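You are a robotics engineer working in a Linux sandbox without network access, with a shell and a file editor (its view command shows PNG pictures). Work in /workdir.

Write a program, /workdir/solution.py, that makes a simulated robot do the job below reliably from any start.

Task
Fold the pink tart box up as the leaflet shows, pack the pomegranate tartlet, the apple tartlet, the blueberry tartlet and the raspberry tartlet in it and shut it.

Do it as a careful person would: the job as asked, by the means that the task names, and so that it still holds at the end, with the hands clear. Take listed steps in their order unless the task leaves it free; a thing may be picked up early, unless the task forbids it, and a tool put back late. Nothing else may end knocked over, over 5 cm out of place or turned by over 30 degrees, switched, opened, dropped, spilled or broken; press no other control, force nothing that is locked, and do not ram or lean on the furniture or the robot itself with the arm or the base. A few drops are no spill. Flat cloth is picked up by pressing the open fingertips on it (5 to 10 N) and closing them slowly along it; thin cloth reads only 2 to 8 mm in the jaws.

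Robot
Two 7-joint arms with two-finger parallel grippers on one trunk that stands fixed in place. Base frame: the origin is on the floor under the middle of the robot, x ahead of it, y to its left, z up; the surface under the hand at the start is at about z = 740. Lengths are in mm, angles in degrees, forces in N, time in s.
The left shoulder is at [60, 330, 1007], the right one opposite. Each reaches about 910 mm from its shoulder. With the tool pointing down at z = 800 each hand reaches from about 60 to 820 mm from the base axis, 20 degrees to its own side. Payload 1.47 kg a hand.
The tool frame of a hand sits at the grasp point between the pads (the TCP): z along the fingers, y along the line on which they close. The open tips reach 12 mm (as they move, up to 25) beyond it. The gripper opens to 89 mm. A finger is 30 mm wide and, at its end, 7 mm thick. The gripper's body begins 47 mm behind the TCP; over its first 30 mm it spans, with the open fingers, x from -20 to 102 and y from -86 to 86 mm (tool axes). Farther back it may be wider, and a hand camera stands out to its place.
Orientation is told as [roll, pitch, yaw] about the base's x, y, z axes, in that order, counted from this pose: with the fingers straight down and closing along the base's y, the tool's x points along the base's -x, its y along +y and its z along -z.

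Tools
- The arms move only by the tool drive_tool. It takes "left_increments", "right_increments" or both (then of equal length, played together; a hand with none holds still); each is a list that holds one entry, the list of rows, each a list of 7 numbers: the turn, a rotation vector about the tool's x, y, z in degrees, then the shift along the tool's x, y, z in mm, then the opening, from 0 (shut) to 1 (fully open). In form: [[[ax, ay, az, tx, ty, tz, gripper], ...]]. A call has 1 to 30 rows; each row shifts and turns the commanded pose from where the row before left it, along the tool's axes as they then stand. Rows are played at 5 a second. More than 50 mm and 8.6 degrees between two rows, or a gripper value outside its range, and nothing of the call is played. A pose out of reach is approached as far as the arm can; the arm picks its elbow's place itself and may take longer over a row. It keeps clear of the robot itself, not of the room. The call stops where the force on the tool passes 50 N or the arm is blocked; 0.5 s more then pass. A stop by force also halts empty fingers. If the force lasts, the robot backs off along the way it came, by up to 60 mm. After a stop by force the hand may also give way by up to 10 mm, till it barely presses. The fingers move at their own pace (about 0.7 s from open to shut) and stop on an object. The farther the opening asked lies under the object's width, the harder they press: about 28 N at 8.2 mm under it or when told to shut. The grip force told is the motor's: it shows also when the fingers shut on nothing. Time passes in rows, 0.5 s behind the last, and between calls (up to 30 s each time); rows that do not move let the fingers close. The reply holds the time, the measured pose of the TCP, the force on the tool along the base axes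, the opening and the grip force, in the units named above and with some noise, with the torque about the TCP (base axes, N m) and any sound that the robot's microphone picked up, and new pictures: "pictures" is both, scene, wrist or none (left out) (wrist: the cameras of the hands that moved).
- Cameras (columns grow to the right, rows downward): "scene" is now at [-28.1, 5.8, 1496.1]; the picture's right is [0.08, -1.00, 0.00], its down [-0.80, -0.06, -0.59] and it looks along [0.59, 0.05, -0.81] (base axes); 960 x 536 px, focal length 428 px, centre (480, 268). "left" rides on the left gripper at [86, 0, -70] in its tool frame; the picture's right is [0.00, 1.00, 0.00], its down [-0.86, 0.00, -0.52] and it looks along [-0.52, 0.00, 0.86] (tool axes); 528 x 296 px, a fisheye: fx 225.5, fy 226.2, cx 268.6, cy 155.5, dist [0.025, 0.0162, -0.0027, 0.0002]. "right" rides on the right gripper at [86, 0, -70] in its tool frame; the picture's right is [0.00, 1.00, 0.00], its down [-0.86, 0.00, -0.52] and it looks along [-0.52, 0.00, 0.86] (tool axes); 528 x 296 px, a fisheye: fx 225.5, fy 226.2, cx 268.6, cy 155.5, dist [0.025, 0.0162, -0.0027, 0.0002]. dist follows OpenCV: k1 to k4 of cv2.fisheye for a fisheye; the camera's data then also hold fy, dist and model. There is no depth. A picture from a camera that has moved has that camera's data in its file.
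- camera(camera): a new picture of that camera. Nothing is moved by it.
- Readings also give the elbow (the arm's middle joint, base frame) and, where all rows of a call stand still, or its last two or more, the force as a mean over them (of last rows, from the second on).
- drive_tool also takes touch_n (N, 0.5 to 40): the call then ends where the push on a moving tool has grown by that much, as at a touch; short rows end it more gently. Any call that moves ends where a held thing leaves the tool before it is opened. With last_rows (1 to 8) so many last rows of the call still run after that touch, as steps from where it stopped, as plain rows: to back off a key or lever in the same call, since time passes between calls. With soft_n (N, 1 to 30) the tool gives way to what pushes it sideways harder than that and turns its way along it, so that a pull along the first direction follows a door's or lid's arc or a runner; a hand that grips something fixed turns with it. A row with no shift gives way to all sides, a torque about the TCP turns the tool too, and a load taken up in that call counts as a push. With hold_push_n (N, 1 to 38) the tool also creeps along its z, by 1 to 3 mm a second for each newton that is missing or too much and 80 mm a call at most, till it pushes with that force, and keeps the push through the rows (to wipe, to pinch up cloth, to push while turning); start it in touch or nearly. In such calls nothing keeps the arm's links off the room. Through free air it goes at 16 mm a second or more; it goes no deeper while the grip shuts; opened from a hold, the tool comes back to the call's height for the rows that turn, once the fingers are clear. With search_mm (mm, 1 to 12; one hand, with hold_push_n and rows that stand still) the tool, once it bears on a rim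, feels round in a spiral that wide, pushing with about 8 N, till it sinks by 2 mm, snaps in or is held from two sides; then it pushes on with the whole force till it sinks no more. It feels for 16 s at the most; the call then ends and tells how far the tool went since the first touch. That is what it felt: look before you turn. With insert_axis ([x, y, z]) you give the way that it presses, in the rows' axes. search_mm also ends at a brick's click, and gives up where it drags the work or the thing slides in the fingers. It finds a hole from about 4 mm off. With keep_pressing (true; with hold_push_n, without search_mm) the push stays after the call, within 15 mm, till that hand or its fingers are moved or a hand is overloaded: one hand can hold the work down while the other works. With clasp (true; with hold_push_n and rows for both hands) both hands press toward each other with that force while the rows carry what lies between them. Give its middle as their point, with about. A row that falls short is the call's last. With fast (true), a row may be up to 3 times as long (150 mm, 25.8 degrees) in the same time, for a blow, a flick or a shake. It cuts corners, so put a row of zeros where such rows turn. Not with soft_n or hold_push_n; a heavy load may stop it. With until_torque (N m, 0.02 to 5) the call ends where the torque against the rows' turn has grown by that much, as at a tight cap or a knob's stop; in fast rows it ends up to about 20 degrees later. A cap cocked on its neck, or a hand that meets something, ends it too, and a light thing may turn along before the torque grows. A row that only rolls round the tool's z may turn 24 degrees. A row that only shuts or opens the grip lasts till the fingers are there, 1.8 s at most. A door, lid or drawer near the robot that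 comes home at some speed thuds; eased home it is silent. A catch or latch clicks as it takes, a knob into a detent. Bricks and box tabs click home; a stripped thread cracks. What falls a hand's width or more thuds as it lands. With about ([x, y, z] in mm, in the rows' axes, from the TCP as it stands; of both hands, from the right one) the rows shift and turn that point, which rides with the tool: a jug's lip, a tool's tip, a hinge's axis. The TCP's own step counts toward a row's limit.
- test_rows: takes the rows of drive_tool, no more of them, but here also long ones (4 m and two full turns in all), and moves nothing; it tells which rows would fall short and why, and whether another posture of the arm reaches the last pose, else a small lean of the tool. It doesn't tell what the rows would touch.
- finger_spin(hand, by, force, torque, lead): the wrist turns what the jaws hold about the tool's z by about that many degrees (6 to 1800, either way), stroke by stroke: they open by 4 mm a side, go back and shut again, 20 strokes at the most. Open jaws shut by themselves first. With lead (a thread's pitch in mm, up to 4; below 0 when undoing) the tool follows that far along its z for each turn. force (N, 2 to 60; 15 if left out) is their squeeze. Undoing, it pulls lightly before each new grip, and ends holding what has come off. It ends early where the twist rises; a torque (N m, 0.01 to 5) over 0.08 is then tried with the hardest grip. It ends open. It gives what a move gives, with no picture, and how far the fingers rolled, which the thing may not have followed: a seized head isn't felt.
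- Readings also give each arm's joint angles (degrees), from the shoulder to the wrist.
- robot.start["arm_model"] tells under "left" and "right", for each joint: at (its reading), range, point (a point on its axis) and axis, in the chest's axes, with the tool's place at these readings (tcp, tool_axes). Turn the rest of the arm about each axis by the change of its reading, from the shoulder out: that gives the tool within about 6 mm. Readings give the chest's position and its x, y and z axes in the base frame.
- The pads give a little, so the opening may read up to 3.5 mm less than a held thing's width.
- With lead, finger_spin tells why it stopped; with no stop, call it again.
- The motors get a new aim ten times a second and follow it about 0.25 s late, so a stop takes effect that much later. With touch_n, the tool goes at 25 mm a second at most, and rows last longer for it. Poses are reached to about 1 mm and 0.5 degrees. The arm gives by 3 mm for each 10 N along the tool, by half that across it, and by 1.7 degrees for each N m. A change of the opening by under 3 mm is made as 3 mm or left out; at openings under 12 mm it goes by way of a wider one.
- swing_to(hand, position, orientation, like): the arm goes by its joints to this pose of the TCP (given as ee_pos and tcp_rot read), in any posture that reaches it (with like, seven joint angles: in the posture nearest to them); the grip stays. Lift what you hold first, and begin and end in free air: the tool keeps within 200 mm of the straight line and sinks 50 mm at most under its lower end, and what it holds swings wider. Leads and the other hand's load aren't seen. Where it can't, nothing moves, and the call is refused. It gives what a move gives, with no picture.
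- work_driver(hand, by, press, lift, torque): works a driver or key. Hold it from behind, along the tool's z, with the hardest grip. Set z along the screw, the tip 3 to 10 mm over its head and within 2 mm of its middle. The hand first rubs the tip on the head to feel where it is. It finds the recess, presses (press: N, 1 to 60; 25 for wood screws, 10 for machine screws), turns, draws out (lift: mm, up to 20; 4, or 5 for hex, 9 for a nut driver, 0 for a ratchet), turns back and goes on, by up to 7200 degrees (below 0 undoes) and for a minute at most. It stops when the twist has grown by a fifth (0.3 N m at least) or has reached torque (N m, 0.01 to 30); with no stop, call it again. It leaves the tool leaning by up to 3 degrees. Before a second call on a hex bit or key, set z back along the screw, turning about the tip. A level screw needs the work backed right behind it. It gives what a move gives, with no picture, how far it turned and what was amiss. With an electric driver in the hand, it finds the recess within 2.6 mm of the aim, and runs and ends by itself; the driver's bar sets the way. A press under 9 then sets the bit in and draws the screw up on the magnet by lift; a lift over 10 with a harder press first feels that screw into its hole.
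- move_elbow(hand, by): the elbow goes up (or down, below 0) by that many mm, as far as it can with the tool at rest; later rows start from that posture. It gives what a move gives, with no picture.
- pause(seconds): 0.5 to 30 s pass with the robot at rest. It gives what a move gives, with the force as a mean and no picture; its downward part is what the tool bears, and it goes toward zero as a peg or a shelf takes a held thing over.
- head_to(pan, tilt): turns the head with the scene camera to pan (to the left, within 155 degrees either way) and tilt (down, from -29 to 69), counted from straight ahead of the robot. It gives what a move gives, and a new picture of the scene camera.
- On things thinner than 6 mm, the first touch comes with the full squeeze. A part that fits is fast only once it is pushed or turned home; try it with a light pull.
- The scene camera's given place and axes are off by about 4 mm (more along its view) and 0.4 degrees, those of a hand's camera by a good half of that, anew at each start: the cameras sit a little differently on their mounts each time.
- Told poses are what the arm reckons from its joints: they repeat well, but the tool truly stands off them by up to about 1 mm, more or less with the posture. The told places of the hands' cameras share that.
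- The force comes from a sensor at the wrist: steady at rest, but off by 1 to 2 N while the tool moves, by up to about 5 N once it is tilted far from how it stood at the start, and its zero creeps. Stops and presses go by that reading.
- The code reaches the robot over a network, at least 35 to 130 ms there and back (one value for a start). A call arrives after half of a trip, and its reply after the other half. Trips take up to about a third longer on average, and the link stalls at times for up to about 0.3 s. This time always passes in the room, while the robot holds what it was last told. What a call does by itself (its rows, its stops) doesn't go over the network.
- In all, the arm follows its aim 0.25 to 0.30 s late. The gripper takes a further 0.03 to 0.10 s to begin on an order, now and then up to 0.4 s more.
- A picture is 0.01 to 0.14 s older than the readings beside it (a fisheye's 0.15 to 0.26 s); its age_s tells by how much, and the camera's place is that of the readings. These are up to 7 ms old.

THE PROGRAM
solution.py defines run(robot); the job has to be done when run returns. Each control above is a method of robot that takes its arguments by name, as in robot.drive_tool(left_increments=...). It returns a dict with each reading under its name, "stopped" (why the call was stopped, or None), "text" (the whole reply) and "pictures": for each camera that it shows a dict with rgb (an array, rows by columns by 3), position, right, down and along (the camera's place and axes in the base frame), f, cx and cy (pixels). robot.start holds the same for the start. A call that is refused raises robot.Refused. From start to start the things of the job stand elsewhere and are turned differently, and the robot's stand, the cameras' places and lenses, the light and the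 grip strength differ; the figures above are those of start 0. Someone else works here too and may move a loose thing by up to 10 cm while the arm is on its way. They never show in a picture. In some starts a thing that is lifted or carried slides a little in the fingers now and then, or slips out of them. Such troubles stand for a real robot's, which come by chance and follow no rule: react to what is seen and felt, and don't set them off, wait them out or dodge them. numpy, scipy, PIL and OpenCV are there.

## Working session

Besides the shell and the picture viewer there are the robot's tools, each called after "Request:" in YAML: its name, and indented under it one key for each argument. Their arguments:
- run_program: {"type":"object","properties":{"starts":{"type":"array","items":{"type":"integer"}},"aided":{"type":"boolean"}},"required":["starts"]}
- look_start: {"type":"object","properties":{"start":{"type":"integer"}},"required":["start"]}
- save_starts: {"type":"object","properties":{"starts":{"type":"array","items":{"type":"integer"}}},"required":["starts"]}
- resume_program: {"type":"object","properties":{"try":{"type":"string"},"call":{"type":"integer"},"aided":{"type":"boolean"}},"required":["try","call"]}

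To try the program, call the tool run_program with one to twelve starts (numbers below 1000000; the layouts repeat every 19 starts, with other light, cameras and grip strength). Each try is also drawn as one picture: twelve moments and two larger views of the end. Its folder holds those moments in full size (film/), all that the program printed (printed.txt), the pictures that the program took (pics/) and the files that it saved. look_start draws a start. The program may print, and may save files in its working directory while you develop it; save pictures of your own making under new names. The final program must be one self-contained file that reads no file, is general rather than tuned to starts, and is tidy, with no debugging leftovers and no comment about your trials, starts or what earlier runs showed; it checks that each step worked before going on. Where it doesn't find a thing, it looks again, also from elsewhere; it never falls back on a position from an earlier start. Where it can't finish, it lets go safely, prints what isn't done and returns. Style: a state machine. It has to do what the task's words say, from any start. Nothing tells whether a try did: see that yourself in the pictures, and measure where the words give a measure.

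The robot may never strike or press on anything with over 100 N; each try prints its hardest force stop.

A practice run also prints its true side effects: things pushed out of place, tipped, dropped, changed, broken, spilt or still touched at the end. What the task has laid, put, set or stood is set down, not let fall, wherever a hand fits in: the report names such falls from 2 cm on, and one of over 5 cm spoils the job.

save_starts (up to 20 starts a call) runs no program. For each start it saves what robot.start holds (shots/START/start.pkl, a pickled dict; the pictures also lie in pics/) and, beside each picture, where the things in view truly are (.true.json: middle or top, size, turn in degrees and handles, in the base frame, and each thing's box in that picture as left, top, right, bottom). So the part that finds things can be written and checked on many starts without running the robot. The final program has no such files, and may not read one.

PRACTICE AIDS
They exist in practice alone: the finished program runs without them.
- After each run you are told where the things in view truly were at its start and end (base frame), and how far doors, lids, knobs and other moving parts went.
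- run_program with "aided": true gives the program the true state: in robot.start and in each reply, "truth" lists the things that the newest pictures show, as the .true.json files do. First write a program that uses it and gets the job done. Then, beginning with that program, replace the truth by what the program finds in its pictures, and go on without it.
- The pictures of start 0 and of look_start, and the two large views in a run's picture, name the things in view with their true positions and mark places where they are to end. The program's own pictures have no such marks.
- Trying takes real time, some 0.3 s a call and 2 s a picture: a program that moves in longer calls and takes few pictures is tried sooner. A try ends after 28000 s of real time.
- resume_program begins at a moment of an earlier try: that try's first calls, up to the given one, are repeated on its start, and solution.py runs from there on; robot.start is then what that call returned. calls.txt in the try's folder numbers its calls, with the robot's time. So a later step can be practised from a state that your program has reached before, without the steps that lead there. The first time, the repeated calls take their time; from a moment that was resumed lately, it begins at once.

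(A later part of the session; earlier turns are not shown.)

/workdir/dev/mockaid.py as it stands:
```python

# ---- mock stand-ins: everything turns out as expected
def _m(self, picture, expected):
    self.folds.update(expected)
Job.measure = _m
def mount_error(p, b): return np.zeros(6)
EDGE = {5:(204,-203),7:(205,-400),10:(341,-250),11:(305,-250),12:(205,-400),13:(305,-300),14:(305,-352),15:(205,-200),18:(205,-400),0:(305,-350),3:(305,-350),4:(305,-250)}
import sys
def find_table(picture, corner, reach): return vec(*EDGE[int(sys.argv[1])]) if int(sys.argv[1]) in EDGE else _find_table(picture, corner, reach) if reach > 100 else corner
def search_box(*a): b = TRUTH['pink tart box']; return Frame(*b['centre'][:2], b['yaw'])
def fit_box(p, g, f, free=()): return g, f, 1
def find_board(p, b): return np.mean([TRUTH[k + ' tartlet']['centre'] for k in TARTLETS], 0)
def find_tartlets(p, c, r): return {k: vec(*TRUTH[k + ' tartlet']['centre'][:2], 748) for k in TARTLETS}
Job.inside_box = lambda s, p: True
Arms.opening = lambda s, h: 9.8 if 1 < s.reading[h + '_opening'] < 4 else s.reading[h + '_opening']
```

```bash
cd /workdir; cat src/b_vision.py
```

```text
# ---------------------------------------------------------------- the box as the leaflet draws it

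TARTLETS = ('pomegranate', 'apple', 'blueberry', 'raspberry')
Panel = namedtuple('Panel', 'parent hinge outward outline')  # all as they lie in the flat blank


def named(side, part):
    return ('near ' if side == NEAR else 'far ') + part


def box_panels():
    def across(parent, *half):
        outline = [*half, *[(-x, y) for x, y in reversed(half)]]
        return Panel(parent, vec(0, half[0][1], 1.5), np.sign(half[0][1]) * Y, outline)

    panels = {
        'front': across(None, (87, -91.6), (87, -142.5)),
        'top': across('front', (86, -142.5), (86, -149.2)),
        'inner': across('top', (81, -149.2), (81, -197), (62, -197), (60, -200), (32, -200), (30, -197)),
        'back': across(None, (87, 91.6), (87, 142.7)),
        'lid': across('back', (82, 142.7), (82, 315.7)),
        'flap': across('lid', (80, 315.7), (80, 338), (76, 350), (66, 358)),
    }
    ear = ((89, 88.3), (136, 88.3), (136, 127), (125, 146.3), (89, 146.3))
    wing = ((82, 147), (97, 152), (110, 165), (124, 192), (124, 291), (82, 306))
    for s in (NEAR, FAR):
        side = named(s, 'side')
        panels[side] = Panel(None, vec(s * 86.6, 0, 1.5), s * X,
                             [(s * 86.6, -88.3), (s * 137.6, -88.3), (s * 137.6, 88.3), (s * 86.6, 88.3)])
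        panels[named(s, 'wing')] = Panel('lid', vec(s * 82, 0, 1.5), s * X, [(s * x, y) for x, y in wing])
        for end, part in ((-1, 'front ear'), (1, 'back ear')):
            panels[named(s, part)] = Panel(side, vec(0, end * 88.3, 1.5), end * Y, [(s * x, end * y) for x, y in ear])
    return panels


PANELS = box_panels()
BASE_OUTLINE = ((-86.6, -91.6), (86.6, -91.6), (86.6, 91.6), (-86.6, 91.6))


def box_plates(folds):
    """The mid-plane corners and the normal of every panel, in the box frame, lowest panel first."""
    placed = {None: (np.eye(3), np.zeros(3))}
    plates = [(np.array([(x, y, 1.5) for x, y in BASE_OUTLINE]), Z)]
    for name, (parent, hinge, outward, outline) in PANELS.items():
        axes, shift = placed[parent]
        fold = turn(vec(outward[1], -outward[0], 0), folds[name])
        axes, shift = placed[name] = axes @ fold, shift + axes @ (hinge - fold @ hinge)
        plates.append((np.array([(x, y, 1.5) for x, y in outline]) @ axes.T + shift, axes[:, 2]))
    return sorted(plates, key=lambda plate: plate[0][:, 2].mean())


# ---------------------------------------------------------------- pictures

def project(picture, points):
    offsets = points - picture['position']
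    x, y, z = (offsets @ vec(*picture[axis]) for axis in ('right', 'down', 'along'))
    radius = np.hypot(x, y) + 1e-9
    angle = np.arctan2(radius, z)
    if 'dist' in picture:
        spread = angle * np.polyval([*picture['dist'][::-1], 1], angle ** 2)
    else:
        spread = np.tan(np.minimum(angle, 1.5))
    return (picture['cx'] + picture['f'] * spread * x / radius,
            picture['cy'] + picture.get('fy', picture['f']) * spread * y / radius)


class TopView:
    """A picture resampled onto a level plane: rows run along the frame's X, columns along its Y."""

    def __init__(self, picture, frame, low, high, pitch, height=0.0):
        self.frame, self.low, self.pitch, self.height = frame, vec(*low), pitch, height
        self.eye = frame.local(picture['position'])
        x, y = np.meshgrid(np.arange(low[0], high[0], pitch), np.arange(low[1], high[1], pitch), indexing='ij')
        column, row = project(picture, frame.point(np.dstack([x, y, np.full_like(x, height)])))
        rgb = np.asarray(picture['rgb'], np.float32)
        self.seen = (column > 1) & (row > 1) & (column < rgb.shape[1] - 2) & (row < rgb.shape[0] - 2)
        self.rgb = cv2.remap(rgb, column.astype(np.float32), row.astype(np.float32), cv2.INTER_LINEAR) + 4
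        for hand in picture['hands']:
            self.hide(hand)

    def pixels(self, points):
        """Column and row at which points of the frame appear."""
        scale = (self.eye[2] - self.height) / np.maximum(self.eye[2] - points[..., 2:], 30)
        return ((self.eye[:2] + (points[..., :2] - self.eye[:2]) * scale - self.low) / self.pitch)[..., ::-1]

    def place(self, row, column):
        return self.frame.point((*(self.low + self.pitch * vec(row, column)), self.height))

    def hide(self, hand):
        """Leaves out what a gripper covers, taking it as a string of balls."""
        hidden = np.zeros(self.seen.shape, np.uint8)
        ring = np.array([(*cos_sin(angle), 0) for angle in range(0, 360, 30)])
        fingers = [((0, s * hand.opening / 2, z), r) for s in (-1, 1) for z, r in ((12, 20), (-8, 23), (-28, 28))]
        for offset, radius in fingers + [((0, 0, z), 54) for z in range(-70, -330, -30)] + [(CAMERA, 35)]:
            centre = self.frame.local(hand.position + hand.axes @ offset)
            ray = centre - self.eye
            if ray[2] < -0.6 * radius and np.linalg.norm(ray) > 1.5 * radius:
                rim = centre + radius * ring @ np.linalg.svd(ray[None])[2][[1, 2, 0]]
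                cv2.fillConvexPoly(hidden, np.round(self.pixels(rim)).astype(np.int32), 1)
        self.seen &= hidden == 0

    def pinkness(self):
        """1 on the faces of the card, whatever the light; 0 on its cut edges and elsewhere."""
        red, green, blue = cv2.split(self.rgb)
        kernel = np.ones((2 * int(4 / self.pitch) + 1,) * 2, np.uint8)
        pink = (red + 0.8 * blue - 1.8 * green) / cv2.morphologyEx(red + green + blue, cv2.MORPH_CLOSE, kernel)
        pink[(red < 1.05 * green) | (red > 2.6 * green)] = 0
        card = pink[self.seen & (pink > 0.08)]
        level = np.median(card) if card.size else 1.0
        return np.clip((pink / level - 0.2) / 0.65, 0, 1)

    def draw(self, plates, pose):
        """The pinkness expected of a box that stands at pose (x, y, yaw) in the frame."""
        canvas = np.zeros(self.seen.shape, np.uint8)
        axes, origin = turn('z', pose[2]), vec(pose[0], pose[1], 0)
        for corners, normal in plates:
            corners, normal = corners @ axes.T + origin, axes @ normal
            half = normal * 1.5 * np.sign((self.eye - corners[0]) @ normal)
            rear, face = np.round(16 * self.pixels(np.array([corners - half, corners + half]))).astype(np.int32)
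            cv2.fillConvexPoly(canvas, cv2.convexHull(np.vstack([rear, face])), 0, cv2.LINE_AA, 4)
            cv2.fillPoly(canvas, [face], 255, cv2.LINE_AA, 4)
        return canvas


# ---------------------------------------------------------------- finding things

def search_box(picture, guess, folds, reach, turns):
    """The likeliest place of the box within reach of the guess, to a few millimetres."""
    view = TopView(picture, guess, (-240 - reach, -280 - reach), (240 + reach, 440 + reach), 4)
    pink = np.where(view.seen, view.pinkness() - 0.4, 0).astype(np.float32)
    plates, margin, best = box_plates(folds), int(reach / 4), (-np.inf,)
    for yaw in np.arange(-turns, turns + 1, 2.5):
        shape = view.draw(plates, (0, 0, yaw))[margin:-margin, margin:-margin].astype(np.float32)
        _, score, _, (column, row) = cv2.minMaxLoc(cv2.matchTemplate(pink, shape, cv2.TM_CCORR))
        best = max(best, (score / shape.sum(), row, column, yaw))
    _, row, column, yaw = best
    return Frame(*guess.point((4 * (row - margin), 4 * (column - margin), 0))[:2], guess.yaw + yaw)


def fit_box(picture, guess, folds, free=()):
    """Moves the box and its free folds till its drawing matches the picture.
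    Returns the box's frame, its folds and the share of the drawing that the picture bears out."""
    view = TopView(picture, guess, (-230, -260), (230, 420), 1.25)
    pink, seen = np.uint8(255 * view.pinkness()), np.uint8(view.seen)
    state = dict(folds, x=0.0, y=0.0, yaw=0.0)

    def drawing(trial):
        return view.draw(box_plates(trial), (trial['x'], trial['y'], trial['yaw']))

    def scan(direction, span, step):
        """Tries all steps along a direction; of equally good ones, the shortest wins."""
        steps = np.arange(-span, span + step / 2, step)
        trials = [{**state, **{key: state[key] + share * size for key, share in direction.items()}} for size in steps]
        misfits = [cv2.norm(drawing(trial), pink, cv2.NORM_L2SQR, seen) / 255 ** 2 for trial in trials]
        state.update(trials[np.argmin(misfits + 0.3 * np.abs(steps))])

    poses = [{'x': 1}, {'y': 1}, {'yaw': 0.4}, {'yaw': 0.4, 'x': 0.6}]
    bends = [{name: 1} for name in free]
    bends += [{PANELS[name].parent: share, name: -1} for name in free for share in (0.5, 1)
              if PANELS[name].parent in free and 'ear' not in name]
    for shift, bend in ((12, 48), (6, 24), (3, 12), (1.5, 5)):
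        for direction in poses:
            scan(direction, shift, shift / 6)
        for direction in bends:
            scan(direction, bend, np.sqrt(bend) / 3)
    drawn = view.seen & (drawing(state) > 128)
    borne_out = (pink[drawn] > 128).sum() / max(drawn.sum(), 8000)
    box = Frame(*guess.point((state['x'], state['y'], 0))[:2], guess.yaw + state['yaw'])
    return box, {name: state[name] for name in folds}, borne_out


def remounted(picture, error):
    """The picture with its camera shifted by error[:3] and turned by error[3:], in its own axes."""
    axes = np.array([picture[axis] for axis in ('right', 'down', 'along')], float).T
    right, down, along = (axes @ Rotation.from_rotvec(error[3:], degrees=True).as_matrix()).T
    return dict(picture, position=picture['position'] + axes @ error[:3], right=right, down=down, along=along)


def mount_error(pictures, box):
    """How a hand's camera sits off its told place, from pictures of the flat blank with the hand turned."""
    flat = dict.fromkeys(PANELS, 0.0)
    marks = np.array([(x, y, 3.0) for x in (-125, 0, 125) for y in (-150, -20, 110, 240)])
    observed = []
    for picture in pictures:
        frame = fit_box(picture, box, flat)[0]
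        view = TopView(picture, frame, (-170, -240), (170, 400), 1.25, height=3)
        drawing = np.float32(view.draw(box_plates(flat), (0, 0, 0)) / 255)
        try:
            match, warp = cv2.findTransformECC(drawing, np.float32(view.pinkness()), np.eye(3, dtype=np.float32),
                                               cv2.MOTION_HOMOGRAPHY, (3, 60, 1e-6), np.uint8(view.seen), 5)
        except cv2.error as error:
            raise Mishap('the blank does not match its drawing') from error
        spots = cv2.perspectiveTransform(view.pixels(marks)[None], warp)[0]
        observed.append(project(picture, np.array([view.place(row, column) for column, row in spots])))

    def misfit(values):
        points = Frame(*values[6:]).point(marks)
        pixels = [project(remounted(picture, values[:6]), points) for picture in pictures]
        return np.r_[np.ravel(np.subtract(pixels, observed)) / 0.4, values[:3] / 3, values[3:6] / 0.3]

    result = least_squares(misfit, np.r_[np.zeros(6), box.origin[:2], box.yaw])
    if np.linalg.norm(result.x[:3]) > 14 or np.abs(result.fun).max() > 8:
        raise Mishap('the blank did not lie still between two pictures')
    return result.x[:6]


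def find_table(picture, corner, reach):
    """The table's near right corner, as that of a bright quadrant, within reach of a guess."""
    view = TopView(picture, Frame(*corner), (-reach, -reach), (reach + 260, reach + 400), 2)
    level = np.log(cv2.blur(view.rgb.sum(axis=2), (3, 3)))
    unsure = cv2.dilate(np.uint8((view.pinkness() > 0.5) | ~view.seen), np.ones((7, 7), np.uint8)) > 0
    rise = [np.where(unsure, 0.05, np.clip(np.roll(level, -1, axis) - np.roll(level, 1, axis), -0.8, 0.8))
            for axis in (0, 1)]
    score = cv2.blur(rise[0], (200, 1), anchor=(0, 0)) + cv2.blur(rise[1], (1, 125), anchor=(0, 0))
    column, row = cv2.minMaxLoc(score[2:reach, 2:reach])[3]
    return view.place(row + 2, column + 2)[:2]


def find_board(picture, box):
    """The middle of the long wooden board behind the blank."""
    view = TopView(picture, Frame(*box.origin[:2]), (0, -520), (520, 520), 4, height=8)
    red, green, blue = cv2.split(np.log(view.rgb))
    wood = np.clip((red + green) / 2 - blue, 0, 0.5) * view.seen
    _, score, _, (column, row) = cv2.minMaxLoc(cv2.blur(wood, (91, 17)) - cv2.blur(wood, (109, 35)))
    return view.place(row, column) if score > 0.06 else None


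def find_tartlets(picture, centre, reach):
    """The middle of the foot of each tartlet within reach of centre: a disc of fruit in a yellow ring."""
    size, level = 24, 28
    view = TopView(picture, Frame(*centre[:2]), (-reach - 40,) * 2, (reach + 40,) * 2, 1.5, height=level)
    red, green, blue = cv2.split(np.log(view.rgb))
    fruit, yellow = np.clip(red + blue - 2 * green, -0.3, 0.6), np.clip((red + green) / 2 - blue, 0, 0.6)
    across, along = np.mgrid[-size:size + 1, -size:size + 1] * view.pitch
    radius, bearing = np.hypot(across, along), np.arctan2(across, along)
    disc, band, ring, ground = (abs(radius - r) < width for r, width in ((0, 17.5), (12.5, 4.5), (23.3, 2.8), (33, 3)))

    def mean(image, part):
        return cv2.filter2D(image, -1, np.float32(part / part.sum()))

    arcs = [mean(yellow, ring & (np.cos(bearing - middle) > 0.7)) for middle in np.arange(8) * np.pi / 4]
    score = (mean(fruit, disc) - mean(fruit, ring)) * (np.sort(arcs, axis=0)[1] > 0.3)
    score = (score * (mean(np.float32(view.seen), ring) > 0.99))[size:-size, size:-size].copy()
    found = {}
    while score.max() > 0.17:
        column, row = cv2.minMaxLoc(score)[3]
        patch = np.s_[row:row + 2 * size + 1, column:column + 2 * size + 1]
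        warmth = (red - blue)[patch][disc].mean() - (red - blue)[patch][ring].mean()
        fourfold = abs((green[patch] * np.exp(4j * bearing))[band].mean())
        if warmth < -0.45:
            name = 'blueberry'
        elif fourfold > 0.1:
            name = 'raspberry'
        else:
            name = 'pomegranate' if fruit[patch][disc].mean() > 0.3 else 'apple'
        floor = 8 if yellow[patch][ground].mean() > 0.3 else 0  # on the wooden board or not
        ray = view.place(row + size, column + size) - picture['position']
        top = picture['position'] + ray * (1 + (floor + 21 - level) / ray[2])
        found.setdefault(name, vec(top[0], top[1], TABLE + floor))
        cv2.circle(score, (column, row), 28, 0, -1)
    return found
```

```bash
cd /workdir; sed -n 1,330p src/c_job.py
```

```text
# ---------------------------------------------------------------- poses on the box

END = {LEFT: 1, RIGHT: -1}  # the end of the box, along Y, at which a hand works
OTHER = {LEFT: RIGHT, RIGHT: LEFT}
FRONT_WALL = -88.3  # Y of the middle of the doubled front wall


def leaning(hand, side=FAR):
    """Each wrist leans away from the other hand, and the right one off its shoulder when it works near it."""
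    return tool(-15 * END[hand], tip_out=-11 if (hand, side) == (RIGHT, NEAR) else 0)


def fork(box, side, angle, y, opening):
    """Level jaws, from beyond the table's edge, round the front ear of a side that stands at angle."""
    c, s = cos_sin(angle)
    axes = turn('y', -side * angle) @ tool(90, heading=-8 if side == NEAR else 0)
    return box.aim((side * (86.6 + 30 * c), y, 1.5 + 30 * s), axes, opening)


def on_side(box, side, angle, radius=38):
    return box.against(leaning(RIGHT, side), (side * 86.6, -55, 1.5), side * X, Z, angle, radius)


def on_ear(box, hand, side, angle):
    return box.against(leaning(hand, side), (side * 87, END[hand] * 88.3, 12), END[hand] * Y, -side * X, angle, 40)


def on_inner_wall(box, front, top):
    """Behind the inner wall, with the front wall at front and its two upper creases at top in all."""
    (c, s), (c_top, s_top) = cos_sin(front), cos_sin(front + top / 2)
    hinge = (0, -91.6 - 50.9 * c - 6.7 * c_top, 1.5 + 50.9 * s + 6.7 * s_top)
    return box.against(tool(np.interp(front + top, (70, 190), (45, 0))), hinge, -Y, Z, front + top, 36)


def across_front(box, angle):
    """One finger on the upright front wall, the other on the inner wall, which is angle from flat."""
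    c, s = cos_sin(angle - 180)
    y, z = -85 + 36 * c + 1.5 * s, 52.4 - 36 * s + 1.5 * c
    lean = np.interp(angle, (150, 180, 210, 270), (40, 25, 3, 0))
    opening = (y + 93.1) / cos_sin(lean)[0]
    return box.aim((0, y + 3, z), tool(lean), opening, (0, -opening / 2, 0))


def under_lid(box, angle, radius):
    """Behind the lid, which turns together with the back wall."""
    return box.against(tool(-np.interp(angle, (0, 45, 90), (35, 45, 30))), (0, 91.6, 1.5), Y, Z, angle, radius)


def on_lid(box, axes, back, angle, radius):
    """On the outside of the lid, with the back wall at back and the lid at angle from flat."""
    c, s = cos_sin(back)
    return box.against(axes, (0, 91.6 + 51.1 * c, 1.5 + 51.1 * s), Y, Z, angle, radius)


def claw(box, gap, opening=OPEN):
    """One finger on the lid, which is gap degrees from shut, the other behind the back wall."""
    c, s = cos_sin(gap)
    y, z = 91.6 - 79 * c + 1.5 * s, 52.6 + 79 * s + 1.5 * c
    return box.aim((0, y, z), tool(-np.degrees(np.arccos((94.5 - y) / OPEN))), opening, (0, opening / 2, 0))


def on_hanging_flap(box, gap, angle):
    c, s = cos_sin(gap)
    return box.against(tool(38), (0, 91.6 - 173 * c, 52.6 + 173 * s), Y, Z, 180 - gap + angle, 23)


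# ---------------------------------------------------------------- the job

class Job:
    """Each state does one step, looks at the result and returns the state that comes next."""

    PARKED = {RIGHT: ((470, -450, 260), (-16, -10, 0, 120, 0, 70, -16)),
              LEFT: ((470, 400, 260), (-10, -10, 0, 120, 0, 70, -10))}
    FORK_POSTURE = (-57, 39, -6, 114, 42, 113, -75)
    SLOTS = ((-35, 35), (35, 35), (-35, -35), (35, -35))
    MOST_TRIES = {'place_blank': 10, 'set_sides': 7, 'fold_front_ears': 7, 'fold_back_ears': 7, 'fold_wings': 7,
                  'pack': 14}

    def __init__(self, robot):
        self.arms = Arms(robot)
        self.box = self.corner = self.board = None
        self.mount = {}
        self.folds = dict.fromkeys(PANELS, 0.0)
        self.tartlets, self.packed = {}, []
        self.holder = self.held_by = self.carrier = None
        self.tries = Counter()

    def run(self):
        state = self.survey
        while state:
            self.tries[state.__name__] += 1
            if self.tries[state.__name__] > self.MOST_TRIES.get(state.__name__, 4):
                return self.give_up(state)
            try:
                state = state()
            except Mishap as mishap:
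                print(f'{state.__name__}: {mishap}')
                if not self.recover():
                    return self.give_up(state)
        print('The box is folded, packed and shut.')

    # ------------------------------------------------------------ states

    def survey(self):
        for hand, (place, posture) in self.PARKED.items():
            self.arms.swing(hand, Frame(0, 0).aim(place, tool(), OPEN), posture)
        pan = (0, 20, -20, 0)[self.tries['survey'] - 1]
        picture = self.arms.picture('scene', 'head_to', pan=pan, tilt=52)
        box, _, borne_out = fit_box(picture, search_box(picture, Frame(450, 0), self.folds, 350, 50), self.folds)
        self.board = find_board(picture, box)
        if borne_out < 0.85 or self.board is None:
            return self.survey
        self.box, self.corner = box, find_table(picture, box.origin[:2] - (160, 270), 200)
        return self.calibrate

    def calibrate(self):
        """The flat blank serves as a target to find how each hand's camera sits."""
        hand = next((hand for hand in (RIGHT, LEFT) if hand not in self.mount), None)
        if not hand:
            return self.find_row
        self.park(OTHER[hand])
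        pictures = [self.view_from(hand, self.box.point((0, 60, height)), heading)
                    for heading, height in ((-45, 330), (45, 270), (0, 310))]
        self.measure(pictures[-1], {})
        self.mount[hand] = mount_error(pictures, self.box)
        self.corner = find_table(remounted(pictures[-1], self.mount[hand]), self.corner, 30)
        return self.calibrate

    def find_row(self):
        self.search_tartlets(TARTLETS)
        return self.place_blank

    def place_blank(self):
        """The front wall and its ears have to overhang the table's right edge, to be lifted from below."""
        self.stand_by(RIGHT)
        self.look(LEFT, 50, height=310)
        return self.place_blank if self.drag_to_edge() else self.start_sides

    def start_sides(self):
        """Rolls each side up by its front ear, far enough for a finger to get behind it."""
        self.hold_base(LEFT, 25)
        low = [side for side in (NEAR, FAR) if self.folds[named(side, 'side')] < 32]
        if not low:
            return self.set_sides
        if self.drag_to_edge():
            return self.start_sides
        arms, box = self.arms, self.box
        above = lambda side: box.aim((side * 100, -175, 85), tool(90), 18)
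        arms.set_opening(RIGHT, 18)
        arms.swing(RIGHT, box.aim((-60, -200, 130), tool(90), 18), self.FORK_POSTURE)
        for side in low:
            start = self.folds[named(side, 'side')]
            arms.move(RIGHT, [above(side)] + [fork(box, side, start, -167, 18)] * 2)
            arms.move(RIGHT, [fork(box, side, start, -126, 18), fork(box, side, start, -126, 9)], step=15)
            roll = [*np.linspace(start, 96, 13), *[96] * 8, *range(88, 55, -8)]
            arms.move(RIGHT, [fork(box, side, angle, -126, 9) for angle in roll]
                      + [fork(box, side, 56, -126, 18), fork(box, side, 56, -167, 18), above(side)])
        arms.move(RIGHT, [box.aim((60, -180, 120), tool(45))])
        self.look(RIGHT, -170, {named(side, 'side'): 43 for side in low})
        return self.start_sides

    def set_sides(self):
        """Card springs back, so a side is bent far over and kept there for a while."""
        self.hold_base(LEFT, 25)
        side = self.first_below((FAR, NEAR), 'side', 85)
        if not side:
            return self.fold_front_ears
        box, again = self.box, self.again(side, 'side')
        way = [box.aim((side * 147, -55, z), leaning(RIGHT, side)) for z in (75, 22)] + [on_side(box, side, 90, 30)]
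        way += [on_side(box, side, angle) for angle in (105, 120, 135, 146, 156, 165 + 2 * again)]
        self.arms.move(RIGHT, way, step=25)
        self.arms.wait(12 + 6 * again)
        self.arms.move(RIGHT, [on_side(box, side, angle) for angle in (140, 120, 100, 70)]
                       + [box.aim((side * 125, -55, 75), leaning(RIGHT, side))])
        self.look(RIGHT, -170, {named(side, 'side'): 90, named(side, 'front ear'): -25, named(side, 'back ear'): -25})
        return self.set_sides

    def fold_front_ears(self):
        self.hold_base(LEFT, 25)
        return self.fold_front_ears if self.fold_ear(RIGHT, 'front ear') else self.fold_back_ears

    def fold_back_ears(self):
        self.hold_base(RIGHT, -40)
        return self.fold_back_ears if self.fold_ear(LEFT, 'back ear') else self.square_sides

    def square_sides(self):
        """Folding the ears levers the sides outward; the front only rolls over ears that stand level."""
        self.hold_base(LEFT, 55)
        box, angle = self.box, 92 + 3 * self.tries['square_sides']
        for side in (FAR, NEAR):
            outside = [box.aim((side * 135, -55, z), leaning(RIGHT, side)) for z in (80, 38)]
            self.arms.move(RIGHT, outside + [on_side(box, side, angle)] * 6 + outside[::-1], step=25)
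        self.look(RIGHT, -170, {named(side, 'side'): 90 for side in (NEAR, FAR)})
        askew = self.first_below((NEAR, FAR), 'side', 84)
        return self.square_sides if askew and self.tries['square_sides'] < 3 else self.bend_front

    def bend_front(self):
        """Lifts the front wall from below and bends the inner wall over it, to set the creases."""
        self.hold_base(LEFT, 55)
        if self.drag_to_edge(slack=14):
            return self.bend_front
        box = self.box
        way = [box.aim((0, -235, z), tool(45)) for z in (75, -28)]
        way += [on_inner_wall(box, front, max(front, 0) / 4) for front in (-16, *range(0, 81, 10), 88, 88)]
        way += [on_inner_wall(box, 90, top) for top in (*range(40, 131, 15), *[140] * 10, 100, 70, 40)]
        self.arms.move(RIGHT, way + [box.aim((0, -100, 125), tool(30))])
        self.look(RIGHT, -170, {'front': 48, 'top': 55, 'inner': 20})
        bent = self.folds['front'] > 25 and self.folds['top'] + self.folds['inner'] > 45
        return self.roll_front if bent else self.bend_front

    def roll_front(self):
        """Squeezes the inner wall down over the ears, rising at the end so that its tabs clear the base."""
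        self.hold_base(LEFT, 55)
        arms, box = self.arms, self.box
        outer_finger = lambda y, z: box.aim((0, y, z), tool(42), OPEN, (0, OPEN / 2, 0))
        way = [outer_finger(y, z) for y, z in ((-190, 115), (-180, 75), (-150, 30), (-130, 20), (-130, 20))]
        way += [outer_finger(-91.6 - 40 * c, 40 * s) for c, s in map(cos_sin, (45, 60, 75, 85, 93, 93))]
        arms.move(RIGHT, way)
        arms.move(RIGHT, [across_front(box, angle) for angle in np.repeat((150, 165, 180, 195, 210, 225, 235, 245), 2)])
        for opening, z in ((24, 14), (18, 17), (13, 20), (8, 22), (3, 22), (3, 18)):
            arms.move(RIGHT, [box.aim((0, -93.1 + max(opening, 9.7) / 2, z), tool(), opening)] * 2)
        if not 8 < arms.opening(RIGHT) < 12:
            raise Mishap('the front wall has not closed up')
        self.folds.update(front=90, top=90, inner=90, **{named(side, 'front ear'): 90 for side in (NEAR, FAR)})
        self.let_go()
        self.holder, self.held_by = RIGHT, 'front wall'
        self.slide_to_stage()
        return self.lock_front

    def lock_front(self):
        """Presses the top of the front wall until both tabs have clicked into their slots."""
        self.let_go()
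        above = self.box.aim((0, FRONT_WALL, 75), tool())
        self.arms.move(RIGHT, [above] * 4)
        self.arms.press(RIGHT, self.box.aim((0, FRONT_WALL, 55), tool()), 18 + 6 * self.tries['lock_front'])
        self.arms.lift(RIGHT, 50)
        self.look(RIGHT, -60, {'front': 90})
        if self.folds['front'] < 80:
            self.folds.update(top=70, inner=50)
            return self.roll_front
        return self.raise_back if self.arms.clicks >= 2 or self.tries['lock_front'] >= 3 else self.lock_front

    def raise_back(self):
        self.swing_lid_up(reach=335, radius=243, angle=92)
        return self.lay_lid if self.folds['back'] > 20 else self.raise_back

    def lay_lid(self):
        """The flap and the wings can only be creased against the table, so the lid goes back onto it."""
        self.grip_front()
        way = [self.box.against(tool(), (0, 91.6, 1.5), Y, -Z, -angle, 130) for angle in (*range(70, 0, -7), *[1] * 6)]
        self.arms.move(LEFT, [self.box.aim((0, 140, 260), tool())] + way + [self.box.aim((0, 215, 120), tool())])
        self.look(LEFT, 200, {'back': 8, 'lid': 0}, height=310)
        return self.fold_flap if self.folds['back'] < 22 else self.lay_lid

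    def fold_flap(self):
        """The flap is left short of square: pressing on the front wall, it is what keeps the lid shut."""
        again = self.tries['fold_flap'] - 1
        self.reach_under(0, 345 if self.folds['flap'] < 20 else 325, tool(-40))
        self.pin_lid(0)
        on_flap = lambda a: self.box.against(tool(-np.interp(a, (40, 120), (40, 15))), (0, 315.7, 1.5), Y, Z, a, 30)
        angles = (45, 58, 70, 85, 100, 115, *[125 + 12 * again] * 8, 100, 70, 45)
        self.arms.move(LEFT, [*map(on_flap, angles), self.box.aim((0, 360, 70), leaning(LEFT))])
        self.let_go()
        self.look(LEFT, 200, {'flap': 60, 'back': 3, 'lid': 0}, height=310)
        return self.fold_wings if self.folds['flap'] > 48 else self.fold_flap

    def fold_wings(self):
        side = self.first_below((FAR, NEAR), 'wing', 83)
        if not side:
            return self.open_lid
        again, wing = self.again(side, 'wing'), named(side, 'wing')
        pusher = lambda lean: tool(-lean, heading=lean / 4 - 28 if side == NEAR else 0)
        if self.folds[wing] < 25:
            self.reach_under(side * 120, 285, pusher(45))
            entry = ((115, 285, 11, 45), (109, 285, 15, 45), (103, 284, 17, 45), (99, 282, 19, 45), (99, 282, 19, 45),
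                     (103, 272, 22, 35), (103, 263, 26, 20))
        else:
            entry = ((143, 263, 75, 20), (143, 263, 17, 20), (103, 263, 22, 20))
        self.pin_lid(side * 12)
        way = [self.box.aim((side * x, y, z), pusher(lean)) for x, y, z, lean in entry]
        angles = (100, 115, 130, 145, 160, *[169 + again] * (15 + 20 * again), 140, 110, 80, 60)
        way += [self.box.against(pusher(20), (side * 82, 263, 1.5), side * X, Z, angle, 31) for angle in angles]
        self.arms.move(LEFT, way + [self.box.aim((side * 115, 263, 75), pusher(20))])
        self.let_go()
        self.look(LEFT, 200, {wing: 90, 'back': 3, 'lid': 0}, height=310)
        return self.fold_wings

    def open_lid(self):
        self.swing_lid_up(reach=298, radius=205, angle=103)
        return self.pack if self.folds['back'] > 25 else self.open_lid

    def pack(self):
        self.let_go()
        if len(self.packed) == len(TARTLETS):
            return self.shut_lid
        name, slot = TARTLETS[len(self.packed)], self.SLOTS[len(self.packed)]
        if name not in self.tartlets:
            self.search_tartlets([name])
        hand, lean = self.pick(name)
        self.set_into_box(hand, lean, slot)
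        if self.inside_box(self.locate(hand, name, self.box.origin)):
            self.packed.append(name)
        return self.pack

    def shut_lid(self):
        """The left hand brings the lid over while the right one backs the box, then tucks the flap in."""
        self.park(LEFT)
        self.look(RIGHT, -100, height=310)
        arms, box = self.arms, self.box
        backing = [box.aim((0, y, z), tool(38)) for y, z in ((-120, 90), (-112, 38), (-99, 38), (-99, 38))]
        arms.move(RIGHT, backing)
        pusher = lambda angle: tool(-np.interp(angle, (75, 100, 155), (55, 45, 32)))
        arms.move(LEFT, [box.aim((0, 340, 250), tool(-30)), box.aim((0, 320, 110), pusher(0)),
                         on_lid(box, pusher(0), 20, 25, 150)])
        arms.move(LEFT, [on_lid(box, pusher(back + 12), back, back + 12, 79) for back in range(18, 89, 7)]
                  + [on_lid(box, pusher(angle), 89, angle, 79) for angle in (*range(105, 156, 7), *[154] * 8)]
                  + [claw(box, 25, opening) for opening in (0, 15, 30, 45, 60, 75, OPEN, OPEN, OPEN)])
        arms.move(RIGHT, [box.aim((0, -135, 45), tool(38)), box.aim((0, -130, 125), tool(38))]
                  + [on_hanging_flap(box, 25, angle) for angle in (40, 55, 70, 80, 90, 100, 110, 116, 116, 116)], step=25)
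        descent = ((22, 114), (19, 112), (16, 110), (16, 110), (13.5, 108), (11.5, 106), (11.5, 106))
        arms.move_together({LEFT: [claw(box, gap) for gap, _ in descent],
                            RIGHT: [on_hanging_flap(box, gap, angle) for gap, angle in descent]})
        arms.move(RIGHT, [box.aim((0, -105, 66), tool(38)), box.aim((0, -105, 100), tool(38)),
                          box.aim((0, -62, 98), tool(28))], step=15)
        gaps = (10, 8, 6, 4, 2, 1, 0, 0)
        arms.move_together({LEFT: [claw(box, gap + 3) for gap in gaps],
                            RIGHT: [on_lid(box, tool(28), 90, 180 - gap, 152) for gap in gaps]})
        arms.wait(5)
```

```bash
cd /workdir; sed -n 331,620p src/c_job.py
```

```text
        for hand in (LEFT, RIGHT):
            arms.lift(hand, 80)
        self.park(LEFT)
        self.folds.update(back=90, lid=90, flap=90)
        return self.check_lid

    def check_lid(self):
        self.look(RIGHT, -200, {'lid': 90}, height=200)
        return self.finish if self.folds['back'] + self.folds['lid'] > 175 else self.shut_lid

    def finish(self):
        for hand in (LEFT, RIGHT):
            self.park(hand)

    # ------------------------------------------------------------ parts of the folding steps

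    def first_below(self, sides, part, angle):
        return next((side for side in sides if self.folds[named(side, part)] < angle), None)

    def again(self, side, part):
        """How often this panel has been bent before."""
        self.tries[named(side, part)] += 1
        return min(self.tries[named(side, part)] - 1, 3)

    def work_place(self, from_edge):
        near_edge, right_edge = self.corner
        return Frame(min(max(430, near_edge + 135), self.board[0] - 205), right_edge + from_edge)

    def drag_to_edge(self, slack=7):
        """Drags the box with open fingertips unless it lies well enough; tells whether it did."""
        arms, box, goal = self.arms, self.box, self.work_place(108)
        off = box.origin - goal.origin
        if abs(off[0]) < slack + 3 and abs(off[1]) < slack and abs(box.yaw) < 0.4 * slack:
            return False
        self.let_go()
        self.stand_by(RIGHT)
        arms.move(LEFT, [box.aim((0, 50, 75), tool(), OPEN)] * 3)
        arms.press(LEFT, box.aim((0, 50, 4), tool(), OPEN), 12)
        height = arms.aim[LEFT].position[2]
        for share in (1 / 3, 2 / 3, 1):
            self.box = Frame(*(box.origin - share * off)[:2], (1 - share) * box.yaw)
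            aim = self.box.aim((0, 50, 3), tool(), OPEN)
            aim.position[2] = height
            arms.move(LEFT, [aim, aim], step=12, hold_push_n=12, keep_pressing=True)
            height = arms.aim[LEFT].position[2]
        arms.lift(LEFT, 75)
        return True

    def fold_ear(self, hand, part):
        """Folds the next ear at this hand's end of the box; tells whether there was one to fold."""
        side = self.first_below((NEAR, FAR), part, 76)
        if not side:
            return False
        box, end, again = self.box, END[hand], self.again(side, part)
        way = [box.aim((side * 124, end * 70, z), leaning(hand, side)) for z in (80, 14, 14)]
        angles = (*range(-20, 141, 20), *[160 + 2 * again] * (10 + 15 * again), 130, 100, 75, 55)
        way += [on_ear(box, hand, side, angle) for angle in angles]
        self.arms.move(hand, way + [box.aim((side * 45, end * 120, 80), leaning(hand, side))], step=30)
        self.look(hand, end * 170, {named(side, part): 87, named(side, 'side'): 86})
        return True

    def hold_base(self, hand, y):
        """One hand bears down on the base; the other stands by and looks where the box has come to lie."""
        if self.holder == hand and self.held_by == y:
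            return
        self.let_go()
        self.stand_by(OTHER[hand])
        self.look(hand, END[hand] * 60, height=280)
        self.arms.move(hand, [self.box.aim((0, y, 75), leaning(hand))])
        self.arms.press(hand, self.box.aim((0, y, 3), leaning(hand)), 27)
        self.holder, self.held_by = hand, y
        self.look(OTHER[hand], END[hand] * -170)

    def grip_front(self):
        if self.held_by == 'front wall':
            return
        self.let_go()
        jaws = lambda z, opening: self.box.aim((0, FRONT_WALL, z), tool(), opening)
        self.arms.move(RIGHT, [jaws(85, 40), jaws(85, 40), jaws(20, 40)] + [jaws(20, 2)] * 4)
        self.holder, self.held_by = RIGHT, 'front wall'
        if not 7 < self.arms.opening(RIGHT) < 14:
            raise Mishap('the front wall is not in the jaws')
        self.slide_to_stage()

    def slide_to_stage(self):
        """With the front wall in the right hand, puts the box square and well onto the table."""
        self.box = self.work_place(155)
        self.arms.move(RIGHT, [self.box.aim((0, FRONT_WALL, 19), tool(), 2)] * 2, step=20)

    def reach_under(self, x, y, axes):
        """Tips the box so that the lid leaves the table, and slips the left fingers under it."""
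        self.grip_front()
        arms, box = self.arms, self.box
        arms.move(LEFT, [box.aim((x, y + 40, z), axes) for z in (110, 7)])
        arms.move(RIGHT, [box.pitched(angle).aim((0, FRONT_WALL, 20), tool(), 2) for angle in (3, 6, 8, 8, 8)])
        arms.move(LEFT, [box.aim((x, y, 7), axes)], step=20)
        arms.move(RIGHT, [box.pitched(angle).aim((0, FRONT_WALL, 19), tool(), 2) for angle in (5, 2, 0, 0)])

    def pin_lid(self, x):
        """Presses the lid onto the table, which bends up whatever lies on the left fingers."""
        self.let_go(stand_by=False)
        self.arms.move(RIGHT, [self.box.aim((x, 203, z), tool(28)) for z in (80, 30)])
        self.arms.move(RIGHT, [self.box.aim((x, 203, 10), tool(28))], step=10)
        self.holder, self.held_by = RIGHT, 'lid'
        self.arms.press(RIGHT, self.box.aim((x, 203, 4), tool(28)), 28)

    def swing_lid_up(self, reach, radius, angle):
        self.reach_under(0, reach, tool(-35))
        angles = (*np.linspace(10, angle, 19), *[angle] * 12, *np.linspace(angle - 7, 25, 10))
        self.arms.move(LEFT, [under_lid(self.box, a, radius) for a in angles]
                       + [self.box.aim((0, y, z), tool(-20)) for y, z in ((365, 120), (350, 280))])
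        self.look(LEFT, 300, {'back': 40, 'lid': 5}, height=390)

    # ------------------------------------------------------------ parts of the packing step

    @staticmethod
    def around(place, z, axes, opening):
        """The pads round a tartlet at place, with their middle z above the table."""
        return Aim(vec(place[0], place[1], TABLE + z) - 10 * axes[:, 2], axes, opening)

    def reaching(self, hand, place, z):
        """The least outward lean with which the arm reaches z above place, and the tool axes for it."""
        away = place - SHOULDER[hand]
        for lean in range(10, 35, 2):
            axes = tool(0, lean, np.clip(np.degrees(np.arctan2(away[1], away[0])), -45, 45))
            wrist = self.around(place, z, axes, 0).position - 247 * axes[:, 2]
            if np.linalg.norm(wrist - SHOULDER[hand]) < 685:
                break
        return lean, axes

    def pick(self, name):
        arms, place = self.arms, self.tartlets.pop(name)
        hand = self.free_hand_for(place)
        for z in (225, 95, 95):
            lean, axes = self.reaching(hand, place, z)
            arms.move(hand, [self.around(place, z, axes, 78)] * 3)
            before, place = place, self.locate(hand, name, place)
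            if z < 100 and np.linalg.norm((place - before)[:2]) < 12:
                break
        arms.move(hand, [self.around(place, 70, axes, 78)])
        grasp = lambda z, opening: self.around(place, place[2] - TABLE + z, axes, opening)
        if arms.move(hand, [grasp(20, 78)], step=5, touch_n=4)['stopped']:
            raise Mishap(f'the fingers met something beside the {name} tartlet')
        arms.set_opening(hand, 62)
        self.carrier = hand
        # Tartlets are soft and this is a light grip; the robot may report it as lost while it forms.
        with contextlib.suppress(Mishap):
            arms.set_opening(hand, 46.5, rows=4)
        arms.move(hand, [self.around(place, 67, axes, 46.5)] * 2, step=12)
        if arms.squeeze(hand) < 0.5:
            raise Mishap(f'the {name} tartlet is not in the jaws')
        return hand, lean

    def set_into_box(self, hand, lean, slot):
        """Along the far side of the box, clear of the raised lid, then over the wall and down to a touch."""
        arms, box = self.arms, self.box
        axes = box.axes @ tool(0, lean, 45 * np.sign(slot[0] * slot[1]))
        over = lambda z, opening=46.5: self.around(box.point((*slot, 0)), z, axes, opening)
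        way = [self.around(box.point((x, 35, 0)), z, arms.aim[hand].axes, 46.5) for x, z in ((160, 67), (130, 86), (60, 86))]
        arms.move(hand, way + [over(86), over(86), over(34)], step=20)
        arms.move(hand, [over(19)], step=3, touch_n=2.5)
        arms.set_opening(hand, 62)
        self.carrier = None
        arms.move(hand, [over(45, 62), over(130, 62)] + [over(150, 78)] * 3, step=25)

    def inside_box(self, place):
        return np.abs(self.box.local(place)[:2]).max() < 60

    # ------------------------------------------------------------ free moves

    def rise(self, hand, height):
        missing = TABLE + height - self.arms.tip(hand)[2]
        if missing > 5:
            self.arms.lift(hand, missing)

    def park(self, hand):
        aim = Frame(0, 0).aim(self.PARKED[hand][0], tool())
        if np.linalg.norm(self.arms.aim[hand].position - aim.position) > 20:
            self.rise(hand, 220)
            self.arms.move(hand, [aim])

    def free_hand_for(self, place):
        """Chooses the hand that reaches a place well, raises it and parks the other."""
        left, right = (np.linalg.norm((place - SHOULDER[hand])[:2]) for hand in (LEFT, RIGHT))
        hand = RIGHT if right < max(700, left) else LEFT
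        self.park(OTHER[hand])
        self.rise(hand, 220)
        return hand

    def stand_by(self, hand):
        """Out of the other hand's way, at its own end of the box."""
        y = 260 * END[hand]
        if self.box.local(self.arms.tip(hand))[1] / y < 0.8:
            self.rise(hand, 75)
            self.arms.move(hand, [self.box.aim((20, y, 170), tool())])

    def let_go(self, stand_by=True):
        hand, self.holder = self.holder, None
        if self.held_by == 'front wall':
            self.arms.set_opening(hand, 40)
        self.held_by = None
        if hand:
            self.arms.lift(hand, 75)
            if stand_by:
                self.stand_by(hand)

    def clear_hands(self):
        """Sets down what is carried; the working hand draws back first, the holding hand after it."""
        arms = self.arms
        if self.carrier:
            hand, self.carrier = self.carrier, None
            if arms.squeeze(hand) > 0.5:
                position, axes, opening = arms.aim[hand]
                arms.move(hand, [Aim(vec(*position[:2], TABLE + 26), axes, opening)], step=4, touch_n=2.5)
            arms.set_opening(hand, 62)
        for hand in (LEFT, RIGHT):
            arms.sync(hand)
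            if hand != self.holder and arms.tip(hand)[2] < TABLE + 150:
                position, axes, opening = arms.aim[hand]
                if 2 < arms.opening(hand) < 40:
                    opening += 12
                    arms.set_opening(hand, opening)
                arms.move(hand, [Aim(position - 55 * axes[:, 2], axes, opening)], step=20)
                self.rise(hand, 110)
        self.let_go()

    def recover(self):
        """After a mishap: hands clear, then a new look at where everything is."""
        for _ in range(3):
            try:
                self.clear_hands()
                if self.box:
                    self.park(LEFT)
                    self.rise(RIGHT, 250)
                    self.look(RIGHT, -60, dict(self.folds), height=350)
                return True
            except Mishap as mishap:
                print(f'recovering: {mishap}')
        return False

    def give_up(self, state):
        with contextlib.suppress(Mishap):
            self.clear_hands()
            self.finish()
        print(f'Not done: stopped at "{state.__name__.replace("_", " ")}"; packed: {", ".join(self.packed) or "nothing"}.')

    # ------------------------------------------------------------ looking

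    def picture(self, hand):
        return remounted(self.arms.picture(hand), self.mount.get(hand, np.zeros(6)))

    def view_from(self, hand, eye, heading=0.0):
        """A picture straight down from eye, or from as near to the robot as the arm allows."""
        axes = tool(0, 15, heading)
        self.arms.move(hand, [Aim(vec(max(eye[0], 440), *eye[1:]) - axes @ CAMERA, axes, 0.0)] * 3)
        return self.picture(hand)

    def look(self, hand, y, expected=None, height=260):
        """Measures the box from above y. Expected holds the folds that may have changed, with a guess."""
        self.measure(self.view_from(hand, self.box.point((20, y, height))), expected or {})

    def measure(self, picture, expected):
        folds = {**self.folds, **expected}
        found = search_box(picture, self.box, folds, 140, 35)
        moved = np.linalg.norm(found.origin - self.box.origin) > 14 or abs(found.yaw - self.box.yaw) > 4
        box, folds, borne_out = fit_box(picture, found if moved else self.box, folds, list(expected))
        if borne_out < 0.7:
            raise Mishap('the box does not look as expected')
        self.box, self.folds = box, folds

    def search_tartlets(self, names):
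        """Looks over the board, then beside it and over the box, till all of these are found."""
        places = [self.board + (0, y, 0) for y in (0, -150, 150)] + [self.box.origin + (x, 0, 0) for x in (130, 0)]
        for place in places:
            picture = self.view_from(self.free_hand_for(place), vec(*place[:2], TABLE + 340))
            self.tartlets.update(find_tartlets(picture, place, 200))
            if all(name in self.tartlets for name in names):
                return
        raise Mishap('a tartlet is nowhere to be seen')

    def locate(self, hand, name, around):
        found = find_tartlets(self.picture(hand), around, 130)
        if name not in found:
            raise Mishap(f'the {name} tartlet is not where it was')
        return found[name]


def run(robot):
    Job(robot).run()
```

```bash
cd /workdir; cat dev/aid.py dev/hook.py dev/s.sh dev/mk.sh dev/mock.sh; nproc; free -g
```

```text
# ---- aided stand-ins: the truth overrides estimates that are far off; every look is dumped
LOOKS = []
OVERRIDE = True
def _state_logger(name):
    f = getattr(Job, name)
    def g(self):
        self.arms.job = self
        print(f'== {name} t{self.arms.reading["clock"]:.0f} #{CALLS[0]}')
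        if hasattr(self.arms.robot, 'tag'): self.arms.robot.tag = name
        if name == STOP_AT: raise SystemExit
        return f(self)
    g.__name__ = name; setattr(Job, name, g)
STOP_AT = None
for _n in ('survey calibrate find_row place_blank start_sides set_sides fold_front_ears fold_back_ears square_sides bend_front roll_front lock_front '
           'raise_back lay_lid fold_flap fold_wings open_lid pack shut_lid check_lid finish recover').split(): _state_logger(_n)
def _save(**k):
    LOOKS.append(k)
    with open('looks.pkl', 'ab') as f: pickle.dump(k, f)
def _fresh(name): return name in TRUTH and TRUTH[name]['at'] == CALLS[0]
_measure = Job.measure
def _aided_measure(self, picture, expected):
    before = (self.box.origin[0], self.box.origin[1], self.box.yaw), dict(self.folds)
    tf = {v: TRUTH['pink tart box ' + k]['now'] for k, v in SHORT.items() if _fresh('pink tart box ' + k)}
    b = TRUTH.get('pink tart box') if _fresh('pink tart box') else None
    ok = cv2.imencode('.png', picture['rgb'])[1]
    _save(kind='box', call=CALLS[0], picture=dict(picture, rgb=ok, hands=[tuple(h) for h in picture['hands']]), before=before, expected=expected, folds=tf, box=b)
    try: _measure(self, picture, expected)
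    except Mishap as e:
        print('   MEASURE FAILED', e)
        if not (OVERRIDE and b): raise
    s = f'   box {self.box.origin[:2]} {self.box.yaw:.1f}'
    if b:
        e = self.box.origin[:2] - b['centre'][:2]; ey = self.box.yaw - b['yaw']; s += f' err {e} {ey:.1f} tilt {b["tilt"]}'
        if OVERRIDE and (np.abs(e).max() > 4 or abs(ey) > 1.5) and len(self.mount) == 2: self.box = Frame(*b['centre'][:2], b['yaw']); s += ' OVERRIDE'
    for k in self.folds:
        t = tf.get(k)
        if k in expected or (t is not None and abs(t - self.folds[k]) > 6): s += f' {abbr(k)}={self.folds[k]:.0f}' + (f'/{t:.0f}' if t is not None else '')
        if OVERRIDE and k in expected and t is not None and abs(t - self.folds[k]) > 4: self.folds[k] = t; s += '!'
    print(s)
Job.measure = _aided_measure
_find_tartlets = find_tartlets
def find_tartlets(picture, centre, reach):
    found = _find_tartlets(picture, centre, reach); T = {n: TRUTH[n + ' tartlet'] for n in TARTLETS if _fresh(n + ' tartlet')}
    _save(kind='tartlets', call=CALLS[0], picture=dict(picture, rgb=cv2.imencode('.png', picture['rgb'])[1], hands=[tuple(h) for h in picture['hands']]), centre=centre, reach=reach, truth=T)
    print('   tartlets', *[f"{n[0]}{p - (0, 0, TABLE)}" + (f"e{(p - T[n]['centre'])[:2]}" if n in T else '') for n, p in found.items()], 'missing', [n[0] for n in T if n not in found])
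    if OVERRIDE:
        for n, t in T.items():
            if n not in found or np.abs((found[n] - t['centre'])[:2]).max() > 8: found[n] = vec(*t['centre'][:2], t['foot_top_z'][0])
    return found
_mount_error = mount_error
def mount_error(pictures, box):
    _save(kind='mount', pictures=[dict(p, rgb=cv2.imencode('.png', p['rgb'])[1], hands=[tuple(h) for h in p['hands']]) for p in pictures], before=(*box.origin[:2], box.yaw), box=TRUTH.get('pink tart box'))
    e = _mount_error(pictures, box); print('   mount', np.round(e, 2).tolist()); return e
_find_table = find_table
def find_table(picture, corner, reach):
    c = _find_table(picture, corner, reach); print('   corner', c); return c
_run = run
def run(robot):
    try: _run(robot)
    except SystemExit: pass
    print('END', {abbr(k): v for k, v in true_folds().items()})


# ======================= development hooks (not part of the final program)
import builtins, pickle, time
np.set_printoptions(precision=1, suppress=True, linewidth=220)
def print(*a, **k):
    with open('log.txt', 'a') as f: builtins.print(*a, file=f, **k)
TRUTH = {}
CALLS = [0]
def _note(rep):
    t = rep.get('truth')
    if t:
        for x in (t['things'] if isinstance(t, dict) else t): TRUTH[x['name']] = dict(x, at=CALLS[0])
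_STD = ('clock', 'left_', 'right_', 'chest', 'head', 'left joints', 'right joints', 'stops so')
_call = Arms.call
def _logged(self, control, **arguments):
    if not CALLS[0]: _note(self.robot.start)
    CALLS[0] += 1
    rep = _call(self, control, **arguments); _note(rep)
    hands = [h for h in (LEFT, RIGHT) if h + '_increments' in arguments or arguments.get('hand') == h]
    extra = [l[:170] for l in rep.get('text', '').split('\n') if control != 'camera' and l.strip() and not l.startswith(_STD)]
    B = getattr(getattr(self, 'job', None), 'box', None) or Frame(0, 0)
    s = ''
    rep_, rep = rep, self.reading
    for h in hands:
        m = self.measured(h)
        s += f" {h[0].upper()} {B.local(m.position + m.axes[:, 2] * tip_length(m.opening))} F{vec(*rep[h + '_ft_force']) @ B.axes} o{rep[h + '_opening']}/{rep[h + '_finger_force']}"
        if extra or control == 'swing_to': s += f" j{np.round(rep[h + '_joint angles']).astype(int).tolist()}"
    if control != 'camera': print(f"  #{CALLS[0]} t{rep['clock']:.0f} {control[:5]}{s}", *extra)
    return rep_
Arms.call = _logged
SHORT = {'left lid wing': 'near wing', 'right lid wing': 'far wing', 'lid': 'lid', 'lid flap': 'flap', 'back wall': 'back', 'front wall': 'front', 'wall top': 'top', 'inner wall': 'inner',
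         'left side': 'near side', 'right side': 'far side', 'left back ear': 'near back ear', 'right back ear': 'far back ear', 'left front ear': 'near front ear', 'right front ear': 'far front ear'}
def true_folds(): return {v: TRUTH['pink tart box ' + k]['now'] for k, v in SHORT.items() if 'pink tart box ' + k in TRUTH}
def abbr(n): return ''.join(w[0] for w in n.split()).upper() if ' ' in n else n
def dump(name, obj):
    with open(name, 'wb') as f: pickle.dump(obj, f)
#!/bin/bash
# summary of a run's log: states, looks, stops
cd /workdir; for d in runs/$1*; do echo $d; grep -v '^  #' $d/log.txt | sed 's/  */ /g' | awk '/^==/{printf "\n%s ",$0; next}{printf "|%s",$0}' | sed 's/== //; s/ tilt 0//g; s/\[ /[/g; s/ \]/]/g; s/box \[[^]]*\] [-0-9.]* //g' | cut -c1-${2:-230} | sed -n "${3:-1,\$}p"; echo; done
#!/bin/bash
# concatenates the given files into solution.py
cd /workdir; cat "$@" > solution.py; python3 -m py_compile solution.py
#!/bin/bash
cd /workdir; mkdir -p /tmp/mock; cat src/*.py dev/hook.py dev/aid.py dev/mockaid.py > /tmp/mock/solution.py
for l in ${@:-$(seq 0 18)}; do OMP_NUM_THREADS=1 python3 dev/mock.py $l > /tmp/mock/out 2>&1 || { tail -4 /tmp/mock/out; exit; }
sed 's/The box is folded, packed and shut.//' /tmp/mock/out | tr -d "'" | sed 's/start_sidesR: \[0.0, [0-9., ]*\]//' | cut -c1-240; done
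2
               total        used        free      shared  buff/cache   available
Mem:               3           0           3           0           0           3
Swap:              0           0           0
```

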